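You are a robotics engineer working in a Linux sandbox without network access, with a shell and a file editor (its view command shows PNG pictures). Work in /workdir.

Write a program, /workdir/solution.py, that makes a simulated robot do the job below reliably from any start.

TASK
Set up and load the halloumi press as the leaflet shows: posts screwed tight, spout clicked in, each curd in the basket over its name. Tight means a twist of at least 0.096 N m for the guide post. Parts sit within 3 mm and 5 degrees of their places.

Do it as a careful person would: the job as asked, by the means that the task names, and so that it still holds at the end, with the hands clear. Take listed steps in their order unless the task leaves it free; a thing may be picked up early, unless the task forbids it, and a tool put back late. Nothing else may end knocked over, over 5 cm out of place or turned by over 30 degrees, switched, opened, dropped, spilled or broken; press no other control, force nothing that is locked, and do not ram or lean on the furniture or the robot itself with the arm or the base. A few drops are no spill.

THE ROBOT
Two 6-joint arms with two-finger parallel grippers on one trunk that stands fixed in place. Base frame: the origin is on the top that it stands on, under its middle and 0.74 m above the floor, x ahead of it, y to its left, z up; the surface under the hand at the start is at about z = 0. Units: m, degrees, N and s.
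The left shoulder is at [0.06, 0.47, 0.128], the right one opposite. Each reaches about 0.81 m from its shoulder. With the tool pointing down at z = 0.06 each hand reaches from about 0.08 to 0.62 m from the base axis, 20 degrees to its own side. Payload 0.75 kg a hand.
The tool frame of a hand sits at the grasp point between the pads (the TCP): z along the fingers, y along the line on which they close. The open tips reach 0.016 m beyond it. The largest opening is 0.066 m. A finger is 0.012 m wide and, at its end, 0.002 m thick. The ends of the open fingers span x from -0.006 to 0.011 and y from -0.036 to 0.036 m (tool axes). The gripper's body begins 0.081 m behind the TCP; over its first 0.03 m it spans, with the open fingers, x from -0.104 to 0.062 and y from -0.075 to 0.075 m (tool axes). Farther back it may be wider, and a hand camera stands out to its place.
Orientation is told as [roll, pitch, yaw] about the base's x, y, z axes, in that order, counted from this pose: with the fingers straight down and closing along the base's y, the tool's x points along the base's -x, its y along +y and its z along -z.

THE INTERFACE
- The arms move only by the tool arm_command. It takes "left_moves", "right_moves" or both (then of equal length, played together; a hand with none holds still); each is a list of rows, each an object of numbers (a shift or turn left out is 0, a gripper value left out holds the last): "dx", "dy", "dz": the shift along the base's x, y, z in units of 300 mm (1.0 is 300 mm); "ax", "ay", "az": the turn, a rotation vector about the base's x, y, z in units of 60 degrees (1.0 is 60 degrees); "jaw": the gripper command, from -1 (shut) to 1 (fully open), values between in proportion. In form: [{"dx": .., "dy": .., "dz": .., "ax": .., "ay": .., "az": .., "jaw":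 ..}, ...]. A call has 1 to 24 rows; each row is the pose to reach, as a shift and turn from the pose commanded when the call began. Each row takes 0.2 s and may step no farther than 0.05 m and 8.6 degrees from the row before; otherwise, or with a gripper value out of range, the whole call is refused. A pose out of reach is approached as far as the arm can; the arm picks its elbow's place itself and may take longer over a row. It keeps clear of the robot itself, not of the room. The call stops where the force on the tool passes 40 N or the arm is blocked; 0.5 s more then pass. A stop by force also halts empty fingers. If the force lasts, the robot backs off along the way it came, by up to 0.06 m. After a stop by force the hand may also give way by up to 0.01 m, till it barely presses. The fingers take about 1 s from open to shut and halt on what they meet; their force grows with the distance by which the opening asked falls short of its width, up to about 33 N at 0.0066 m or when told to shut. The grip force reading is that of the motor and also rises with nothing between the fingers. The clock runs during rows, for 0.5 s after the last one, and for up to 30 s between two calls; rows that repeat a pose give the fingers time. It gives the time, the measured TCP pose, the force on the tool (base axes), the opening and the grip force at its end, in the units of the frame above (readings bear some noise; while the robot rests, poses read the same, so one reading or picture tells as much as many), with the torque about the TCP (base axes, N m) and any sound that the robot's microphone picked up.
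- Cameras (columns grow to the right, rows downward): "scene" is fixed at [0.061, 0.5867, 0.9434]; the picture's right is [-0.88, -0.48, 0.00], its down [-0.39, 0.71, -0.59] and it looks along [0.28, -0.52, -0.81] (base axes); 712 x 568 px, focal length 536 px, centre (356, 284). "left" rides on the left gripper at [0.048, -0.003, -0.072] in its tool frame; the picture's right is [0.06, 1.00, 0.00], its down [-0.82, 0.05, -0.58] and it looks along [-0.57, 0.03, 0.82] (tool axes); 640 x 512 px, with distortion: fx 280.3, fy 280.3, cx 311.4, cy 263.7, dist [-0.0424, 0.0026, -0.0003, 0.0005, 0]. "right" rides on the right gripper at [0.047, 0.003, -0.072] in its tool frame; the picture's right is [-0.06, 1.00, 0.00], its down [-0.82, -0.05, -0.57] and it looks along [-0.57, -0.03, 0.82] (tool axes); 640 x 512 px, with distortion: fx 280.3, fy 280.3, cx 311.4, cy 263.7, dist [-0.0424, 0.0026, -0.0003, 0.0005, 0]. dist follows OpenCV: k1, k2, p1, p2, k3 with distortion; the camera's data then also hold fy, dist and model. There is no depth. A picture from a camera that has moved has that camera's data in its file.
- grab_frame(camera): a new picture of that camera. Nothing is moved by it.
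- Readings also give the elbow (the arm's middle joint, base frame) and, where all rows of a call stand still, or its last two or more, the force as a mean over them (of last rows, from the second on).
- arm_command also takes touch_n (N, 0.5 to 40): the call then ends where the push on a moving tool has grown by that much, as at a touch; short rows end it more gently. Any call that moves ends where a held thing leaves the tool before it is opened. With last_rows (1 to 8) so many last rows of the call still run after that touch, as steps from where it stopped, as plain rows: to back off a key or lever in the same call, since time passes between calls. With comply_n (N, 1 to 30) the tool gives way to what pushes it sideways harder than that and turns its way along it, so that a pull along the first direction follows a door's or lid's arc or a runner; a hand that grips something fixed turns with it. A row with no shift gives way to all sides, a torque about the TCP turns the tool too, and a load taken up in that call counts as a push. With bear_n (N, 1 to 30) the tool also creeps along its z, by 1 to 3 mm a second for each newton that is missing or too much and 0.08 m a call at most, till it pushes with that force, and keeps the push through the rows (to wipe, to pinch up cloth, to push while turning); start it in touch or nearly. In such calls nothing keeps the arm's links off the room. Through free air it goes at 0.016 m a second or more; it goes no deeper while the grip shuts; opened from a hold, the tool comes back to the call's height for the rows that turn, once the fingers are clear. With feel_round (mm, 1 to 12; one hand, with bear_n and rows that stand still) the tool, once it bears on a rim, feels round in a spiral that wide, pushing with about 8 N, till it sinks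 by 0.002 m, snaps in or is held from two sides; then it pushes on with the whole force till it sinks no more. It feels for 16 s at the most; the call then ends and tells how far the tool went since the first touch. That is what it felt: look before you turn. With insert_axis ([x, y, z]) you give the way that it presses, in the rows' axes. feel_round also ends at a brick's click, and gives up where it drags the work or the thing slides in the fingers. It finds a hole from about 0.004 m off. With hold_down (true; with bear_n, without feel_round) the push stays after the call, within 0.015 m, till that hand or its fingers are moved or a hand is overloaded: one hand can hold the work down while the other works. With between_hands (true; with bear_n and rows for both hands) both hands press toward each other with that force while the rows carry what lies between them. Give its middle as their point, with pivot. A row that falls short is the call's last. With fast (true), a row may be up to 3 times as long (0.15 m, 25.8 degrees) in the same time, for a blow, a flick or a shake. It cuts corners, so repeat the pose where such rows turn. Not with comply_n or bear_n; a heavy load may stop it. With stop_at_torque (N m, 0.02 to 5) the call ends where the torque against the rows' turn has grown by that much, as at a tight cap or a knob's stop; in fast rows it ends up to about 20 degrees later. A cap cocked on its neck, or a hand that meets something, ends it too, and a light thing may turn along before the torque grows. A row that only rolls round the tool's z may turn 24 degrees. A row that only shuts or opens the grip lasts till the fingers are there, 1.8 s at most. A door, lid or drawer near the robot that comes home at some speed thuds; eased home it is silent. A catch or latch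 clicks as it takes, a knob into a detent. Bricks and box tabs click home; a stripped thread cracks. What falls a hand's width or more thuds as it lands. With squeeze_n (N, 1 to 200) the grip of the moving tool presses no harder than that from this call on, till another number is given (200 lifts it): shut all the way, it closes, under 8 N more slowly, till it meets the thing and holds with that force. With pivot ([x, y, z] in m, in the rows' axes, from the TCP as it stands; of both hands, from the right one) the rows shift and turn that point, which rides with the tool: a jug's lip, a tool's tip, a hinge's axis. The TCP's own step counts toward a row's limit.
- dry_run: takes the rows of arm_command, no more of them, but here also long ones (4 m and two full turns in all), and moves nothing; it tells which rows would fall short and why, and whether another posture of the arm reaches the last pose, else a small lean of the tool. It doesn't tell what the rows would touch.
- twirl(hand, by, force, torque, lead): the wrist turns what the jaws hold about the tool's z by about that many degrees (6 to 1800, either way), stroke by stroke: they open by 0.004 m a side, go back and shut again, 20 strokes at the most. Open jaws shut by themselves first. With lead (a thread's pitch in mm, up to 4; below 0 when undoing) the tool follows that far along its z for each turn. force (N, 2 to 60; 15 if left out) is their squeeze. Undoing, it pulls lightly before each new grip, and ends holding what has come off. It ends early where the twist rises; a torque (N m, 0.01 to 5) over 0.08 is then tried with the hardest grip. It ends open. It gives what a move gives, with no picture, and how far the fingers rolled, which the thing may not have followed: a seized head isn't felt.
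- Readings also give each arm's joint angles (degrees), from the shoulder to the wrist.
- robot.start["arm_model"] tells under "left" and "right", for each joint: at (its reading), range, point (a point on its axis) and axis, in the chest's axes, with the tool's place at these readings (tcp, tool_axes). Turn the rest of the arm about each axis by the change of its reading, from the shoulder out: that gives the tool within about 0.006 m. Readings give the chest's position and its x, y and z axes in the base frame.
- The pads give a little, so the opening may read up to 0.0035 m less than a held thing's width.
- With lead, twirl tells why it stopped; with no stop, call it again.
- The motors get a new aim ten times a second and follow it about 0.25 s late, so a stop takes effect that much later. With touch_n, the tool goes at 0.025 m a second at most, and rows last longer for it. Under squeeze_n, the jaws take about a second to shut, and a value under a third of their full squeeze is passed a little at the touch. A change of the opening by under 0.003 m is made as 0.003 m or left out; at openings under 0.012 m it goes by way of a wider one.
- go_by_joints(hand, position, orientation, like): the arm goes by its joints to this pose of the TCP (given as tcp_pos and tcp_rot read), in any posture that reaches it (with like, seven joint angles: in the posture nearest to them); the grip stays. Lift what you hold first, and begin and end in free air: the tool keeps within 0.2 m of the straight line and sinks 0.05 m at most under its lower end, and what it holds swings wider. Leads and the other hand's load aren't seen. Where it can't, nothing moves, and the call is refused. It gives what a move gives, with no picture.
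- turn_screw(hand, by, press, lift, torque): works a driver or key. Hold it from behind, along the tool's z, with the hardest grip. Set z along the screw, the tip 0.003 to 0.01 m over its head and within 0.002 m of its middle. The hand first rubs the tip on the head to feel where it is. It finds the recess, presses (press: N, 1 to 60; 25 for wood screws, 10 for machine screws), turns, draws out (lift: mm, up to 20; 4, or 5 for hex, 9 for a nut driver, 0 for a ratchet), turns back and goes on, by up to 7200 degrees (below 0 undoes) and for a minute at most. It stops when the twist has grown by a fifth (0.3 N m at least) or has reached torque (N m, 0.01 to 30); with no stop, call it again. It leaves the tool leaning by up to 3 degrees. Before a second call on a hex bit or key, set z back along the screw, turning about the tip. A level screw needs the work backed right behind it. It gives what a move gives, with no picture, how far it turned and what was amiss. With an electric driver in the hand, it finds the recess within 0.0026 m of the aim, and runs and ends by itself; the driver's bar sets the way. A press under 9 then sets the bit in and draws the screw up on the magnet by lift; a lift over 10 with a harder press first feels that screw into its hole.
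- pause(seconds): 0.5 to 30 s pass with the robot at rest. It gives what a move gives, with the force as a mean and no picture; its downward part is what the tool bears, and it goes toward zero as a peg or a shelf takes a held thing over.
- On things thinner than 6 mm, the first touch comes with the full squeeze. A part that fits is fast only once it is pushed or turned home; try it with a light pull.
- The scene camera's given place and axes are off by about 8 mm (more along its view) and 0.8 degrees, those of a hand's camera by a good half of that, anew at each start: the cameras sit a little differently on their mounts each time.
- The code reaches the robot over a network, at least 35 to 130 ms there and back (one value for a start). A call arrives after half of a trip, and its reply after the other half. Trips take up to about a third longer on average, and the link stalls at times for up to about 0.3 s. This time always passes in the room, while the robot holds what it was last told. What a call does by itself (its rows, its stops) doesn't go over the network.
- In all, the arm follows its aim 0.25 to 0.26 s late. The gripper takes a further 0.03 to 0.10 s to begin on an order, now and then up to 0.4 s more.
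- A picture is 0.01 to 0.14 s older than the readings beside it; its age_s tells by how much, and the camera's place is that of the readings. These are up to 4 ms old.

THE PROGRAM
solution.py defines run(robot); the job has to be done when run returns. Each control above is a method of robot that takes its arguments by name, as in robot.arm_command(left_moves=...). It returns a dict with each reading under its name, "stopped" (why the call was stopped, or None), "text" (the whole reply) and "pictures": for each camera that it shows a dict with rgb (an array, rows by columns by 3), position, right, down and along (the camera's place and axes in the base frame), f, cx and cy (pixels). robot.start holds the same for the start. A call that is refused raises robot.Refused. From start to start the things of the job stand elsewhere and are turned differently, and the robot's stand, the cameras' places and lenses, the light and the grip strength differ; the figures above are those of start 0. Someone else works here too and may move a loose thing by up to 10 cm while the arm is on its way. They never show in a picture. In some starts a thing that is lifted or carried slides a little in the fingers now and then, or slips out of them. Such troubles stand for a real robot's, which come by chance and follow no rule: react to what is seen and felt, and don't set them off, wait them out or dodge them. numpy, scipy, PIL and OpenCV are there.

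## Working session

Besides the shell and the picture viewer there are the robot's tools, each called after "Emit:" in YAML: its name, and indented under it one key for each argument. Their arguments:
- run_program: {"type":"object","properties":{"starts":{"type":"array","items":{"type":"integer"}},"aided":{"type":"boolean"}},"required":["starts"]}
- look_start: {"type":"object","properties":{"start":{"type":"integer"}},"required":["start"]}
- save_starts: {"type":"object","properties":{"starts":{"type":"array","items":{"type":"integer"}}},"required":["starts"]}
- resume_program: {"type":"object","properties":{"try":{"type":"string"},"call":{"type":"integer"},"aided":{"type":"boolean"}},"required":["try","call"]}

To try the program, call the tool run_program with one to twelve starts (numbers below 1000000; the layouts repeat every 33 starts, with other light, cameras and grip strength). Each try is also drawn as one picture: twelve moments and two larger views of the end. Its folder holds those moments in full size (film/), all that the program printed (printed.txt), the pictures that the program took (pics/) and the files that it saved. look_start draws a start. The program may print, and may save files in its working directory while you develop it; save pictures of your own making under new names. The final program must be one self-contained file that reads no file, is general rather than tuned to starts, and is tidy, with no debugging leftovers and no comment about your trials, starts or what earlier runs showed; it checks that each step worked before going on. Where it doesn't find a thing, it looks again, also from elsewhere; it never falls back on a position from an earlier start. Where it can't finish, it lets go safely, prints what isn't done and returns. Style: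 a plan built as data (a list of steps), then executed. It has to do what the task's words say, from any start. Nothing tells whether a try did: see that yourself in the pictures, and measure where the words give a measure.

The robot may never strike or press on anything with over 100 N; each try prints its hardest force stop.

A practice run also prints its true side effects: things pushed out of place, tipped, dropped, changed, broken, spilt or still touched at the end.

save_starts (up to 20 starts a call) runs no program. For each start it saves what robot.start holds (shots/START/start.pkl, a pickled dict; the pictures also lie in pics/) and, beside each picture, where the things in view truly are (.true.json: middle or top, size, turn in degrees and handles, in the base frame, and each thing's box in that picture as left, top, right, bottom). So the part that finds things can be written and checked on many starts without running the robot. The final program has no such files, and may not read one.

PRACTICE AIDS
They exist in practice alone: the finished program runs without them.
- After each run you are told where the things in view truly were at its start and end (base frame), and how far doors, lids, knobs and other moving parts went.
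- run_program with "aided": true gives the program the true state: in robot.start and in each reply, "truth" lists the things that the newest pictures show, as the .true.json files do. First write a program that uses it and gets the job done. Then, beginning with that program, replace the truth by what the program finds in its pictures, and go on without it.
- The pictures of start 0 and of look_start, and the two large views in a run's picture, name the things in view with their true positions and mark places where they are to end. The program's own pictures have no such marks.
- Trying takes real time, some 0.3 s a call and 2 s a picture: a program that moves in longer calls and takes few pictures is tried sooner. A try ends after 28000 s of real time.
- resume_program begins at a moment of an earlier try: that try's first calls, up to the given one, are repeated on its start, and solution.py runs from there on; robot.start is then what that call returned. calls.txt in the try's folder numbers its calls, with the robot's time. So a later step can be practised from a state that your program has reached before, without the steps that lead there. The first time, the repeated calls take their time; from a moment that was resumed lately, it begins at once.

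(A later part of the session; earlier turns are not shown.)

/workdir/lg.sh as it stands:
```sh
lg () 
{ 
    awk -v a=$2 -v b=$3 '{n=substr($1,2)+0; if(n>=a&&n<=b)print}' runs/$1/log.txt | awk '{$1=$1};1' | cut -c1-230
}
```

```bash
cd /workdir && . ./lg.sh; lg 040_start219 2170 2262; python3 t_rat.py 'runs/03[3-8]_*' 'runs/040_*' | cut -c1-220; cat x_dev.py
```

```text
[2174] measure board found 0.78 moved [-0.3 -0.3 -0.3 -0.1 -0. -0.1]
[2174] measure board found 0.88 moved [-0.6 0.3 0.7 -0. -0. 0.2]
[2174] measure board found 0.86 moved [ 0. 1.7 -1.4 0. -0. -0. ]
[2174] measure follower found 0.89 moved [-0.4 0.4 0.9 -0.1 0. 0. ]
[2174] merit 1.10
[2174] PLACE follower [-0.5 0.3 0.9 -0.1 0. 0. ] misfit 0.35 board [495.6 -38.7] -4.72
[2174] beam [218.8 -53.7 26.4] right tilt 32/32 pinch [ 0. -66. 38.] cost 8.6 -> [495.6 -38.7 163.5] final
[2180] sight beam found 0.96 moved [-1.2 4.1 -0.4 -0. -0. 0. ]
[2180] merit 0.90
[2182] settle [1.6 0.3 0. ] -> [0.2 0.5 0.6 0.3 0.4 0.2] in 1
[2183] sight beam found 0.98 moved [-0.3 0.1 0.6 -0. -0. -0. ]
[2183] merit 0.90
[2185] settle [ 0.8 0.7 -1.5] -> [ 0.1 -0.5 0.1 -0.1 -0.1 0. ] in 1
[2186] grip w 10.9 f 32.8 F [ 0.3 1.7 -0.7] M [-0.22, -0.07, -0.06]
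[2188] fit_in_hand beam found 0.96 moved [ 0.4 0.2 0.4 0.1 -0.2 -0.1]
[2188] clarity 14.1
[2193] fit_in_hand beam found 0.99 moved [-0.1 0.2 0.3 -0. -0. 0. ]
[2193] bring board found 0.92 moved [-0.9 1.2 -1.1 0. -0. 0.1]
[2198] settle [-1.5 -0.5 -9.4] -> [-0. 0.2 -1.6 0.1 -0.1 0. ] in 5
[2220] lower to 0: 6.1 lateral [ 0. -0.7 0.7 -1. 0.7 0. 0.7 -0.9 0.6 0.5 0.6 0.3 0.3 -1.3 0.5 -0.3 0.2 -0.6 -0.1 -0.9 1. -1.1 1.1 0.1 0.6 -0.1 -0.3 -1.4 0.5 -0.1 1. 0.3 0.4 -0.5 0.8 0.2 0.2
[2222] fit_in_hand beam found 0.99 moved [ 4.4 0.1 4. -0.4 1.5 -0.6]
[2222] bring board found 0.84 moved [-0.8 1.4 -0.7 -0. -0. 0.1]
[2225] settle [ 1.7 0.3 -4.9] -> [-0.2 0.1 -0.4 0. 0.1 0. ] in 3
[2248] lower to 0: 2.7 lateral [ 0.8 1.2 -0.2 -0. 0.7 1. 0. 0.8 0.1 -0.2 0.7 0.1 0.1 0.4 1.2 0. 0.7 -1.5 0.6 -0.5 1.3 0.6 0.9 -1.3 1.3 0.2 -0.1 -0. 2. 0.3 0.1 0.3 0.2 0. 0.6 0.4 0.4
[2260] measure board found 0.81 moved [-0.9 0.5 -1.4 -0. -0.1 -0. ]
[2260] measure board found 0.83 moved [-0.1 0.2 -0.4 -0. -0. 0. ]
[2260] measure board found 0.81 moved [-0.4 -0.4 0.3 -0. -0. 0. ]
[2260] measure beam found 0.92 moved [-1.7 -0.2 0.6 -0.3 -0.3 0. ]
[2260] merit 0.92
[2260] PLACE beam [-1.7 -0.4 0.6 -0.3 -0.3 0. ] misfit 0.61 board [495. -38.2] -4.75
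[2260] === STEP 17 weight
[2260] SAVED
033_start74 max off before 1.4 after 0.9 end 0.9 | moved by beam 1.4 by weights 1.1 | contact calls 2 ends ['0.2'] pinch ('32/32', '[  0. -66.  38.]')
033_start75 max off before 1.1 after 1.1 end 1.1 | moved by beam 1.0 by weights 1.0 | contact calls 6 ends ['4.0'] pinch ('32/32', '[ 0. 66. 38.]')
033_start76 max off before 0.9 after 1.2 end 1.3 | moved by beam 0.9 by weights 0.9 | contact calls 3 ends ['1.1'] pinch ('24/24', '[  0. -66.  38.]')
033_start80 max off before 1.6 after 2.2 end 1.6 | moved by beam 1.4 by weights 1.4 | contact calls 2 ends ['-0.2'] pinch ('24/24', '[  0. -66.  38.]')
033_start81 max off before 2.2 after 1.8 end 1.8 | moved by beam 1.0 by weights 1.0 | contact calls 1 ends ['-0.3'] pinch ('24/24', '[  0. -66.  38.]')
034_start104 max off before 1.4 after 0.7 end 0.7 | moved by beam 1.4 by weights 0.8 | contact calls 4 ends ['0.9'] pinch ('32/32', '[ 0. 66. 38.]')
034_start107 max off before 0.8 after 0.8 end 2.0 | moved by beam 0.0 by weights 1.4 | contact calls 1 ends ['0.6'] pinch ('31/32', '[  0. -66.  38.]')
034_start111 max off before 2.7 after 2.7 end 2.7 | moved by beam 1.0 by weights 1.0 | contact calls 3 ends ['0.7'] pinch ('32/32', '[  0. -66.  38.]')
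034_start112 max off before 0.9 after 0.8 end 1.0 | moved by beam 1.0 by weights 1.2 | contact calls 2 ends ['0.1'] pinch ('32/32', '[  0. -66.  38.]')
034_start113 max off before 1.4 after 1.4 end 1.4 | moved by beam 0.0 by weights 0.0 | contact calls 2 ends ['0.3'] pinch ('24/24', '[  0. -66.  38.]')
034_start86 max off before 1.3 after 2.1 end 1.9 | moved by beam 1.5 by weights 1.3 | contact calls 5 ends ['1.0'] pinch ('24/24', '[ 0. 66. 38.]')
034_start87 max off before 0.8 after 1.2 end 2.5 | moved by beam 1.4 by weights 2.9 | contact calls 5 ends ['4.1'] pinch ('32/32', '[  0. -66.  38.]')
034_start91 max off before 2.8 after 2.8 end 1.9 | moved by beam 1.3 by weights 1.4 | contact calls 5 ends ['0.4'] pinch ('32/32', '[  0. -66.  38.]')
034_start94 max off before 1.8 after 1.9 end 1.7 | moved by beam 1.0 by weights 1.0 | contact calls 4 ends ['0.6'] pinch ('24/24', '[  0. -66.  38.]')
034_start98 max off before 1.6 after 2.4 end 2.4 | moved by beam 1.4 by weights 1.0 | contact calls 2 ends ['0.6'] pinch ('8/8', '[  0. -66.  38.]')
035_start104 max off before 2.3 after 3.0 end 2.9 | moved by beam 2.8 by weights 1.1 | contact calls 2 ends ['0.5'] pinch ('24/24', '[ 0. 66. 38.]')
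035_start109 max off before 1.3 after 1.6 end 2.0 | moved by beam 1.0 by weights 1.4 | contact calls 5 ends ['1.3'] pinch ('24/24', '[  0. -66.  38.]')
035_start113 max off before 1.4 after 2.5 end 2.4 | moved by beam 2.0 by weights 1.0 | contact calls 1 ends ['-0.1'] pinch ('24/24', '[  0. -66.  38.]')
035_start123 max off before 1.3 after 1.3 end 1.3 | moved by beam 1.4 by weights 1.0 | contact calls 2 ends ['0.4'] pinch ('32/32', '[ 0. 66. 38.]')
035_start127 max off before 0.9 after 1.6 end 0.9 | moved by beam 1.0 by weights 1.0 | contact calls 2 ends ['0.5'] pinch ('24/24', '[  0. -66.  38.]')
035_start130 max off before 1.2 after 1.3 end 1.2 | moved by beam 1.4 by weights 0.2 | contact calls 4 ends ['1.0'] pinch ('32/32', '[  0. -66.  38.]')
035_start131 max off before 1.3 after 2.0 end 1.6 | moved by beam 1.0 by weights 1.0 | contact calls 4 ends ['0.7'] pinch ('8/8', '[  0. -66.  38.]')
035_start132 max off before 1.6 after 2.4 end 2.3 | moved by beam 1.1 by weights 1.3 | contact calls 3 ends ['0.9'] pinch ('16/16', '[ 0. 66. 38.]')
035_start140 max off before 1.1 after 2.5 end 2.5 | moved by beam 1.4 by weights 0.1 | contact calls 3 ends ['0.4'] pinch ('32/32', '[  0. -66.  38.]')
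035_start144 max off before 1.8 after 1.8 end 1.8 | moved by beam 1.4 by weights 0.2 | contact calls 2 ends ['0.6'] pinch ('32/32', '[  0. -66.  38.]')
035_start83 max off before 1.1 after 1.1 end 1.1 | moved by beam 1.0 by weights 0.0 | contact calls 1 ends ['-0.3'] pinch ('32/32', '[ 0. 66. 38.]')
036_start167 max off before 1.1 after 1.2 end 2.0 | moved by beam 1.8 by weights 1.4 | contact calls 2 ends ['0.5'] pinch ('24/24', '[ 0. 66. 38.]')
036_start168 max off before 2.0 after 2.0 end 1.4 | moved by beam 0.0 by weights 1.0 | contact calls 1 ends ['-0.3'] pinch ('16/16', '[ 0.  0. 12.]')
036_start169 max off before 1.0 after 1.2 end 1.4 | moved by beam 1.4 by weights 1.0 | contact calls 5 ends ['0.8'] pinch ('24/24', '[  0. -66.  38.]')
036_start171 max off before 1.6 after 1.6 end 1.6 | moved by beam 0.0 by weights 1.0 | contact calls 1 ends ['-0.1'] pinch ('32/32', '[ -0. -66.  38.]')
036_start172 max off before 1.3 after 1.3 end 1.3 | moved by beam 0.0 by weights 0.0 | contact calls 1 ends ['0.2'] pinch ('16/16', '[ 0. 40. 12.]')
036_start176 max off before 0.7 after 0.7 end 1.1 | moved by beam 0.2 by weights 1.3 | contact calls 1 ends ['0.6'] pinch ('16/16', '[ 0.  0. 12.]')
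036_start183 max off before 1.2 after 1.1 end 1.2 | moved by beam 1.0 by weights 1.0 | contact calls 2 ends ['0.5'] pinch ('24/24', '[ 0. 66. 38.]')
036_start184 max off before 1.5 after 1.5 end 2.3 | moved by beam 0.0 by weights 1.0 | contact calls 1 ends ['0.3'] pinch ('16/16', '[  0. -40.  12.]')
036_start187 max off before 1.2 after 1.4 end 1.0 | moved by beam 1.0 by weights 1.5 | contact calls 3 ends ['0.5'] pinch ('32/32', '[ 0. 66. 38.]')
036_start188 max off before 2.4 after 1.5 end 2.5 | moved by beam 1.4 by weights 1.8 | contact calls 4 ends ['1.0'] pinch ('16/16', '[  0. -66.  38.]')
036_start191 max off before 1.3 after 2.8 end 2.8 | moved by beam 2.2 by weights 0.0 | contact calls 5 ends ['1.3'] pinch ('24/24', '[ 0. 66. 38.]')
038_start203 max off before 0.9 after 1.6 end 1.6 | moved by beam 1.0 by weights 1.0 | contact calls 1 ends ['0.3'] pinch ('32/32', '[ 0. 66. 38.]')
038_start207 max off before 1.5 after 2.3 end 2.0 | moved by beam 1.0 by weights 1.4 | contact calls 1 ends ['0.5'] pinch ('32/32', '[ 0. 66. 38.]')
038_start211 max off before 1.1 after 1.9 end 1.9 | moved by beam 1.0 by weights 1.0 | contact calls 1 ends ['0.4'] pinch ('24/24', '[ 0. 66. 38.]')
038_start219 max off before 1.4 after 1.6 end 1.6 | moved by beam 1.1 by weights 1.0 | contact calls 4 ends ['1.1'] pinch ('32/32', '[  0. -66.  38.]')
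038_start223 max off before 1.5 after 1.5 end 1.9 | moved by beam 1.0 by weights 1.4 | contact calls 1 ends ['0.6'] pinch ('24/24', '[  0. -66.  38.]')
038_start225 max off before 2.0 after 2.0 end 1.8 | moved by beam 0.0 by weights 1.0 | contact calls 1 ends ['0.1'] pinch ('16/16', '[ 0. 40. 12.]')
038_start230 max off before 1.2 after 1.2 end 1.3 | moved by beam 1.0 by weights 1.4 | contact calls 1 ends ['0.3'] pinch ('8/8', '[  0. -66.  38.]')
040_start203 max off before 1.2 after 1.0 end 1.4 | moved by beam 1.4 by weights 1.0 | contact calls 1 ends ['0.7'] pinch ('24/24', '[ 0. 66. 38.]')
040_start207 max off before 1.5 after 2.3 end 2.9 | moved by beam 1.0 by weights 2.8 | contact calls 1 ends ['0.2'] pinch ('32/32', '[ 0. 66. 38.]')
040_start213 max off before 1.4 after 1.6 end 1.9 | moved by beam 1.5 by weights 1.4 | contact calls 2 ends ['0.7'] pinch ('24/24', '[  0. -66.  38.]')
040_start218 max off before 1.3 after 1.9 end 1.6 | moved by beam 3.0 by weights 1.4 | contact calls 3 ends ['0.3'] pinch ('24/24', '[ 0. 66. 38.]')
040_start219 max off before 1.1 after 3.5 end 3.5 | moved by beam 2.8 by weights 0.0 | contact calls 8 ends ['6.1', '2.7'] pinch ('32/32', '[  0. -66.  38.]')
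040_start223 max off before 1.8 after 1.4 end 1.4 | moved by beam 1.4 by weights 0.2 | contact calls 4 ends ['1.5'] pinch ('32/32', '[  0. -66.  38.]')
040_start225 max off before 0.7 after 0.7 end 0.7 | moved by beam 0.0 by weights 1.0 | contact calls 1 ends ['-0.9'] pinch ('16/16', '[ 0. 40. 12.]')
040_start227 max off before 1.4 after 1.4 end 1.5 | moved by beam 1.0 by weights 1.0 | contact calls 6 ends ['1.3'] pinch ('24/24', '[ 0. 66. 38.]')
mean [1.41 1.68 1.74 1.13 1.03] max [2.8 3.5 3.5 3.  2.9] 52
# ---- dev harness
import pickle, os, re, time, copy, traceback
np.set_printoptions(precision=1,suppress=True,linewidth=190)
START=int(re.search(r'start(\d+)',os.getcwd()).group(1)) if 'start' in os.getcwd() else -1
RUN=os.path.basename(os.getcwd())
S6=np.repeat([1e3,1/DEG],3)
class Counted:
    def __init__(s,robot,n=0): s.__dict__.update(r=robot,n=n,start=robot.start,Refused=robot.Refused)
    def __getattr__(s,k):
        f=getattr(s.r,k)
        def g(*a,**kw):
            s.__dict__['n']+=1; return f(*a,**kw)
        return g
ROBOT=None
def say(*a):
    with open('log.txt','a') as f: print('[%d]'%ROBOT.n,*a,file=f)
def shout(*a): say(*a); print('[%d]'%ROBOT.n,*a,flush=True)
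def armstate(a): return {k:v for k,v in a.__dict__.items() if k not in('robot','reply','cargo','view')}
def save(shop,label=''):
    os.makedirs('/workdir/state',exist_ok=True)
    d=dict(arms=[armstate(a) for a in shop.arms],things=[dict(t.__dict__) for t in shop.things],extra=dict(names=shop.names,carried=None,busy=None),parts={PLAN.index(k):shop.things.index(v) for k,v in shop.parts.items()},seated=[PLAN.index(k) for k in shop.seated])
    pickle.dump(d,open(f'/workdir/state/{RUN}_{ROBOT.n}.pkl','wb')); say('SAVED',label)
def restore(robot,run,n):
    global ROBOT
    ROBOT=Counted(robot,n); d=pickle.load(open(f'/workdir/state/{run}_{n}.pkl','rb'))
    shop=Workshop.__new__(Workshop); shop.arms=[]; shop.__dict__.update(d['extra'])
    for s in d['arms']:
        a=Arm.__new__(Arm); a.__dict__.update(s); a.cargo=None; a.robot=ROBOT; a.read(robot.start); shop.arms.append(a)
    shop.things=[Thing(**t) for t in d['things']]; shop.parts={PLAN[k]:shop.things[v] for k,v in d['parts'].items()}
    shop.seated={PLAN[k] for k in d['seated']}
    return shop
def fresh(robot):
    global ROBOT
    ROBOT=Counted(robot); return Workshop(ROBOT)
def overlay(v,items,name,others=()):
    P=[v.project(apply(T,s.points[v.outline(s,T,others)])) for s,T in items]
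    A=np.vstack(P) if sum(map(len,P)) else np.array([[320,256.]])
    half=int(np.clip(np.ptp(A,axis=0).max()/2+35,90,256)); c=(A.min(0)+A.max(0))/2
    x0=int(np.clip(c[0]-half,0,640-2*half)); y0=int(np.clip(c[1]-half,0,512-2*half)); scale=260/half
    im=cv2.resize(v.rgb[y0:y0+2*half,x0:x0+2*half,::-1],(520,520),interpolation=cv2.INTER_CUBIC)
    for p in P:
        for u in (p-[x0,y0]+.5)*scale-.5: cv2.circle(im,(int(round(u[0]*8)),int(round(u[1]*8))),5,(255,255,0),-1,cv2.LINE_AA,3)
    os.makedirs('ov',exist_ok=True); cv2.imwrite(f'ov/{name}.jpg',cv2.rotate(im,cv2.ROTATE_180))
_look=Arm.look
def look(a):
    v=_look(a); v.call=ROBOT.n; return v
Arm.look=look
_best=best_fit
def best_fit(shape,T,views,doubt,plays,others):
    U,found=_best(shape,T,views,doubt,plays,others)
    kind=([k for k,s in SHAPES.items() if s is shape]+['board'])[0]; st=traceback.extract_stack()
    caller=[f.name for f in st[:-1] if f.name not in('refit','board_shift','<genexpr>','<listcomp>')][-1]
    d=twist_between(T,U); A=views[0].tool[:3,:3] if caller=='fit_in_hand' else np.eye(3)
    c=shape.centre if kind!='board' else apply(inverse(T),np.mean([v.tool[:3,3] for v in views],0))
    say('   ',caller,kind,'found %.2f'%found,'moved',np.r_[(apply(U,c)-apply(T,c))@A,d[3:]@A]*S6)
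    with open('fits.pkl','ab') as f: pickle.dump(dict(n=ROBOT.n,caller=caller,kind=kind,T=T,U=U,found=found,doubt=doubt,plays=plays,views=[dict(call=v.call,hand=v.arm.hand,tool=v.tool,pose=v.pose,opening=v.opening) for v in views],others=[(o.kind,o.pose) for o in others]),f)
    for i,v in enumerate(views[-2:]): overlay(v,[(shape,U)],'%04d_%s_%s%s'%(ROBOT.n,kind,caller,'_%d'%v.call if caller in('measure','find_again','locate_board') else ''),others)
    return U,found
def state(a): return 'w %.1f f %.1f F %s M %s'%(a.opening*1e3,a.reply[a.hand+'_finger_force'],np.array(a.reply[a.hand+'_wrist_force']),a.reply[a.hand+'_moment'])
_send=Arm.send
def send(a,c,**o):
    try: _send(a,c,**o)
    finally:
        for line in a.reply['text'].split('\n'):
            if line.strip() and not re.match('time:|(left|right)(_| joints allow)|chest |stops so far',line): say('   !!',line[:200])
Arm.send=send
_balk=Arm.balk
def balk(a,reason): say('   BALK',a.hand,reason,'q',a.q/DEG,'tcp',a.tool[:3,3]*1e3,state(a)); _balk(a,reason)
Arm.balk=balk
_grip=Arm.grip
def peek(a,kind,U,label):
    v=a.look(); T,f=_best(SHAPES[kind],U,[v],spread_of(1.5,1.5,.3,.5,.5,.1),[spread_of(3,3)],[])
    say('    peek',label,kind,'%.2f'%f,twist_between(U,T)*S6,state(a)); overlay(v,[(SHAPES[kind],U)],'%04d_%s_%s'%(ROBOT.n,kind,label)); return T
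_let_go=Hands.let_go
PEEK=None
def let_go(s):
    global PEEK
    a=s.busy[0]; t=a.cargo
    PEEK=(t.kind,t.pose) if t is not None and t.kind in('curd','follower') and a.holding else None
    try: _let_go(s)
    finally:
        if PEEK: peek(a,*PEEK,'away')
        PEEK=None
Hands.let_go=let_go
def grip(a,o,*s,**k):
    if PEEK: peek(a,*PEEK,'held')
    _grip(a,o,*s,**k)
    if PEEK: peek(a,*PEEK,'open')
    if o==0: say('    grip',state(a))
Arm.grip=grip
_settle=Arm.settle
def settle(a,T,tip,*r,**k):
    m0=a.miss(T,tip); n=ROBOT.n; TRACE.clear()
    try: _settle(a,T,tip,*r,**k)
    finally: say('    settle',m0[:3]*1e3,'->',a.miss(T,tip)*S6,'in',ROBOT.n-n,*(['trace',np.array(TRACE)[:,:3].ravel()*1e3] if len(TRACE)>4 else []))
Arm.settle=settle
_lower=Hands.lower
def lower(s,a,T,way,foot,end,arc):
    n=ROBOT.n; TRACE.clear(); g=_lower(s,a,T,way,foot,end,arc); say('    lower to %.0f: %.1f'%(end*1e3,g*1e3),'lateral',np.array(TRACE)[:,:2].ravel()*1e3 if TRACE else '','z',np.array(TRACE)[:,2]*1e3 if TRACE else '','rot',a.miss(T,foot)[3:]/DEG,state(a)); return g
TRACE=[]; _inch=Arm.inch
def inch(a,T,tip,arc,free=True): _inch(a,T,tip,arc,free); TRACE.append(a.miss(T,tip))
Arm.inch=inch
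Hands.lower=lower
_clarity=Table.clarity
def clarity(s,a,T):
    c=_clarity(s,a,T)
    if traceback.extract_stack()[-2].name=='bring': say('    clarity %.1f'%c)
    return c
Table.clarity=clarity
_sfa=Hands.sight_from_aside
def sight_from_aside(s,a,hover):
    r=_sfa(s,a,hover); say('    ASIDE',a.cargo.kind,twist_between(hover,a.tool)*S6,'clarity %.1f'%_clarity(s,a,a.tool)); return r
Hands.sight_from_aside=sight_from_aside
def describe(t,leg): say(t.kind,t.flavour,t.centre*1e3,leg.arm.hand,'tilt %.0f/%.0f'%(lean(-t.pose@leg.grasp.tool)/DEG,lean(-leg.target@leg.grasp.tool)/DEG),'pinch',apply(leg.grasp.tool,leg.grasp.pinch)*1e3,'cost %.1f'%leg.cost,'->',leg.target[:3,3]*1e3,'final' if leg.final else '')
def dump(arms,views,name,**more):
    A={a.hand:armstate(a) for a in arms}
    V=[{**v.__dict__,'arm':v.arm.hand,'colour':None,'rgb':cv2.imencode('.png',v.rgb)[1]} for v in views]
    pickle.dump(dict(arms=A,views=V,**more),open(name,'wb'))
_calibrate=calibrate
def calibrate(arms,views):
    e=_calibrate(arms,views); say('calibrated %.2f'%e); dump(arms,views,'survey.pkl'); return e
_take=Hands.take
def take(s,t,leg): describe(t,leg); _take(s,t,leg)
Hands.take=take
_drive=Arm.drive
def drive(a,T,free=True,relax=True):
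    q0,c0,f0=a.q,a.command,a.friction
    _drive(a,T,free,relax)
    with open('drives.pkl','ab') as f: pickle.dump(dict(n=ROBOT.n,hand=a.hand,q0=q0,c0=c0,T=T[-2:],rows=len(T),q1=a.q,c1=a.command,f=f0,free=free,relax=relax,load=a.load,offsets=a.offsets,caller=traceback.extract_stack()[-2].name),f)
    if not relax: say('    stroke Mz %.2f'%a.twist,'w %.1f'%(a.opening*1e3),'off',a.miss(a.tool_at(T[-1]),STROKE_PINCH)[:3]*1e3)
    elif a.load<0: say('    press',a.load,a.miss(a.tool_at(T[-1]),STROKE_PINCH)*S6,state(a))
Arm.drive=drive
_merit=merit_of
def merit_of(t,found,views,others):
    m=_merit(t,found,views,others)
    if traceback.extract_stack()[-2].name=='refit': say('      merit %.2f'%m)
    return m
_measure=Workshop.measure
def measure(s,step,count):
    r=_measure(s,step,count); t=s.parts[step]; m=inverse(step.place(s.board))@t.pose
    say('    PLACE',t.kind,np.r_[apply(m,t.shape.centre)-t.shape.centre,turn_of(m[:3,:3])]*S6,'misfit %.2f'%r,'board',s.board.pose[:2,3]*1e3,'%.2f'%(heading(s.board.pose)/DEG)); return r
Workshop.measure=measure
_fit=Workshop.fit
def fit(s,step,tol):
    try: _fit(s,step,tol)
    except Trouble as e: shout('TROUBLE step',PLAN.index(step),e); raise
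Workshop.fit=fit
for _n in ('free_hands','locate_board','find_again','set_down','stand_down','make_room'):
    def _w(s,*a,_f=getattr(Workshop,_n),_n=_n):
        say('  --',_n,*[t.kind for t in a if hasattr(t,'kind')])
        try: _f(s,*a)
        except Trouble as e: shout('  FAILED',_n,e); raise
    setattr(Workshop,_n,_w)
def work(shop,steps):
    try:
        for i in steps:
            step=PLAN[i]; say('=== STEP',i,step.kind,'friction',*[np.round(a.friction/DEG,2).tolist() for a in shop.arms]); save(shop)
            shop.complete(step)
        save(shop); shout('DONE')
    except (Trouble,Defeat) as e: shout('GIVEN UP',i,e)
    finally: shop.stand_down()
```

```bash
cd /workdir; sed -n 1,139p src/b_shapes.py | grep -n -i -A6 "beam\|follower" | head -80
```

```text
88:BEAM_TOP = 16
89-POST_LENGTH, POST_WIDTH = 125, 18
90-CURD_HEIGHT = 44
91-BASKET_FLOOR = 3.7
92:FOLLOWER_HEIGHT = 30
93-SLATE_TOP = 5.3
94-
95-SPOUT_FLOOR = prism([(0, -11.8), (21.5, -11.8), (49.7, -7), (49.7, 7), (21.5, 11.8), (0, 11.8)], 0, 2.5)
96-SPOUT_WALLS = [box(0, 21.5, 9.3, 11.8, 2.5, 16), prism([(21.5, 9.3), (49.7, 4.3), (49.7, 7), (21.5, 11.9)], 2.5, 10.7)]
97-BOARD_SIDES = [box(-60, 60, 130, 160, 0, 61, 1.5), box(-70, FRONT, 13, 16.4, 66.5, 71.5),
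98-               lathe([(3.7, DECK), (3.7, STUD_TOP), (0, STUD_TOP)], 0, STUD_Y, 16)]
--
104:    "beam": Shape([box(-18, 18, -176, 176, 0, BEAM_TOP, 0.6),
105:                   *[lathe([(10, BEAM_TOP), (10, BEAM_TOP - 0.5)], 0, y, 24) for y in (-STUD_Y, STUD_Y)],
106:                   *[lathe([(6, BEAM_TOP), (6, 50), (3.7, PEG_TOP), (0, PEG_TOP)], 0, y, 16)
107-                     for y in (-PEG_Y, PEG_Y)]]),
108-    "post": Shape([lathe([(0, 0), (15.5, 0), (15.5, 12), (9, 12), (9, 115), (6, POST_LENGTH), (0, POST_LENGTH)])]),
109-    "cup": Shape([lathe([(0, 0), (22.8, 0), (26.2, 46), (23, 46), (20.7, 5), (20, 3.6), (18.6, 3), (0, 3)])],
110-                 rough=0.3),
111-    "spout": Shape([SPOUT_FLOOR, *SPOUT_WALLS, *map(mirrored, SPOUT_WALLS)], step=1.5, grain=2),
112-    "basket": Shape([lathe([(0, 0), (24.9, 0), (29, 35.8), (26.1, 35.8), (22.9, 6), (22.2, 4.4), (20.7, BASKET_FLOOR),
--
116:    "follower": Shape([lathe([(0, 0), (22.65, 0), (23.45, 0.8), (23.45, 7.2), (22.65, 8), (8.8, 8), (8.8, 29.5),
117:                              (8.3, FOLLOWER_HEIGHT), (0, FOLLOWER_HEIGHT)])]),
118-    "weight": Shape([lathe([(6.5, 0), (24.8, 0), (24.8, 29.8), (6.5, 29.8), (6.5, 0)])]),
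119-    "leaflet": Shape([solid([(0, -210, 4), (3, -210, 4), (3, 210, 4), (0, 210, 4)],
120-                            [(148, -210, 266), (151, -210, 266), (151, 210, 266), (148, 210, 266)]),
121-                      box(3, 160, -210, 210, 0, 4)], step=6, grain=6),
122-    "slate": Shape([box(-165, 165, -33.6, 33.6, 0, SLATE_TOP)], step=4, grain=4),
123-}
```

```bash
cd /workdir; . ./lg.sh; for r in 040_start207 040_start218 035_start104 036_start191 034_start87; do echo $r; awk '/=== STEP 16/,/=== STEP 19|DONE/' runs/$r/log.txt | grep "lower to\|=== STEP" | awk '{$1=$1};1' | sed 's/lateral \[.*\] z/z/' | cut -c1-250; done
```

```text
040_start207
[2069] === STEP 16 beam
[2166] lower to 0: 0.2 lateral [ 0.6 0.3 1.1 1.1 0.1 0.3 0.9 0.8 0.9 0.6 0.4 0.9 1. 1.4 0.7 0.5 0.1 0.4 0.2 1.7 -0.3 0.9 0.8 1.7 0.7 0.9 -0.1 1.5 -0.4 -0.1 0.1 0.5 1.6 1.7 -0.1 1.1 0.1
[2176] === STEP 17 weight
[2211] lower to 0: -0.1 z [ 3.2 0.5 -0.8 0.6 4.5 0. ] rot [-0.2 0.3 -0.1] w 49.4 f 28.7 F [-0.1 0.3 -4.4] M [0.04, -0.11, -0.03]
[2226] === STEP 18 weight
[2338] lower to 0: -0.0 z [-2.7 -2.6 -0.8 -2.7 -1.2 -2. 1.6] rot [-0.3 0.2 -0.2] w 49.4 f 28.6 F [ 1.8 1.3 -4.1] M [0.07, -0.11, -0.01]
040_start218
[2553] === STEP 16 beam
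[2642] lower to 0: 0.3 lateral [-0.7 -0.2 -0.8 -0. -0.7 -1. -0.5 0.4 0.5 0.7 -0.2 0.5 -1.2 -1.4 -0.8 0.1 -0.8 0.2 -1. -0.9 -0.9 -1. -1.2 -0.5 -0.5 -0.3 -0.1 0.2 -0.9 -0.2 -1.3 -0.9 -0.1 -0.1 -0.2 0.4 -1.
[2653] === STEP 17 weight
[2695] lower to 0: 0.5 z [-1.5 0.9 1. -0.2] rot [-0.2 0.1 -0.1] w 49.3 f 32.8 F [-3.7 -4. -7. ] M [0.15, -0.01, -0.07]
[2710] === STEP 18 weight
[2830] lower to 0: 0.6 z [-0.8 2.5 1.9 -1. -1.8 3. -3.9 -5.6] rot [-0.1 0.2 -0.2] w 49.6 f 32.6 F [-1.5 -2.3 -3.1] M [-0.17, 0.05, -0.02]
035_start104
[1234] === STEP 16 beam
[1333] lower to 0: 0.5 lateral [-0.2 0.3 -0.7 1.2 0.3 0.8 -0.6 0.5 -1. 0.6 1. -0.9 -0.4 0.8 0. 0.4 -0.8 0.9 -0.3 0.2 -1. 1.2 -0.4 -0.1 -0.8 1.1 0.6 -0. -1.1 1.1 0.1 0.1 0.2 0.3 -0. -0.2 -0.5
[1346] === STEP 17 weight
[1390] lower to 0: 0.7 z [-3. 2.2 1.7 0.9 -2.3 -2.2 -1. 1.1 -3.7] rot [-0.3 0.3 0.1] w 49.2 f 30.2 F [ 8.6 11.9 2.9] M [-0.17, 0.06, -0.04]
[1403] === STEP 18 weight
[1445] lower to 0: 1.5 z [ 1.1 -1.7 2.5 -1.5 1.7 -4.5 -6.5] rot [-0.1 -0.2 -0.4] w 49.2 f 31.5 F [-4.6 -3.1 -3.9] M [0.14, -0.04, -0.06]
036_start191
[1531] === STEP 16 beam
[1612] lower to 0: 1.3 lateral [-0.9 0.8 -0. 0. -1.1 1. -0.8 0.8 -0.7 0.6 -0.3 0.5 -0. 0.4 -0.1 0.1 -0.1 0.2 -0.2 0.2 -0.3 0.2 -0.3 0.2 -0.2 -0.1 -0. 0.3 -1.2 1.6 -0. 0.7 -1.2 0.9 0. -0.5 -0.4
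[1626] === STEP 17 weight
[1660] lower to 0: 0.4 z [ 0.3 -1.8 -1.4 -0.7 -0.1] rot [ 0. 0.1 -0.1] w 48.8 f 27.6 F [ 4.8 -6. -1.8] M [0.06, 0.13, 0.11]
[1673] === STEP 18 weight
[1712] lower to 0: 0.7 z [ 0.3 0.3 3.9 3.7 -4.2 -5.7] rot [-0.4 0.1 0.1] w 49.2 f 27.3 F [5.5 6.4 2.9] M [-0.25, 0.13, -0.02]
034_start87
[1784] === STEP 16 beam
[1872] lower to 0: 4.1 lateral [ 1.6 1.4 -0.3 0.4 0.5 0.6 -0.1 -0.1 -0.2 0.1 -0.3 -0.1 -0.5 0.1 0.3 -0.2 0.6 -0. 1.4 0.4 0.2 -0.4 -0.7 -0.6 0.7 -0.1 -0.1 -1. 1.2 -0.1 -0.5 -0.1 -0. 0.1 -1. -1.1 0.4
[1886] === STEP 17 weight
[1928] lower to 0: 7.2 z [ -3.2 0.2 1.1 0.7 -4.7 -0.7 -10.2] rot [-0.9 0.9 0. ] w 48.1 f 32.7 F [5.6 8.4 1.3] M [-0.02, 0.04, -0.01]
[1943] lower to 0: 0.4 z [-4.4 -2.4 -1.6 -2.4 -6. -1.2 -2.8] rot [-0.6 0.2 0.1] w 48.1 f 32.7 F [ 6. 8. -2.3] M [0.04, -0.13, 0.0]
[1956] === STEP 18 weight
[2000] lower to 0: -0.6 z [-0.2 0.7 1.6 0.6 0.7 -0.3 -3.4 -2.2 -2.1 1.1] rot [-0.1 0. 0.1] w 48.7 f 33.2 F [ 2.5 3.5 -2.9] M [0.05, -0.13, -0.1]
```

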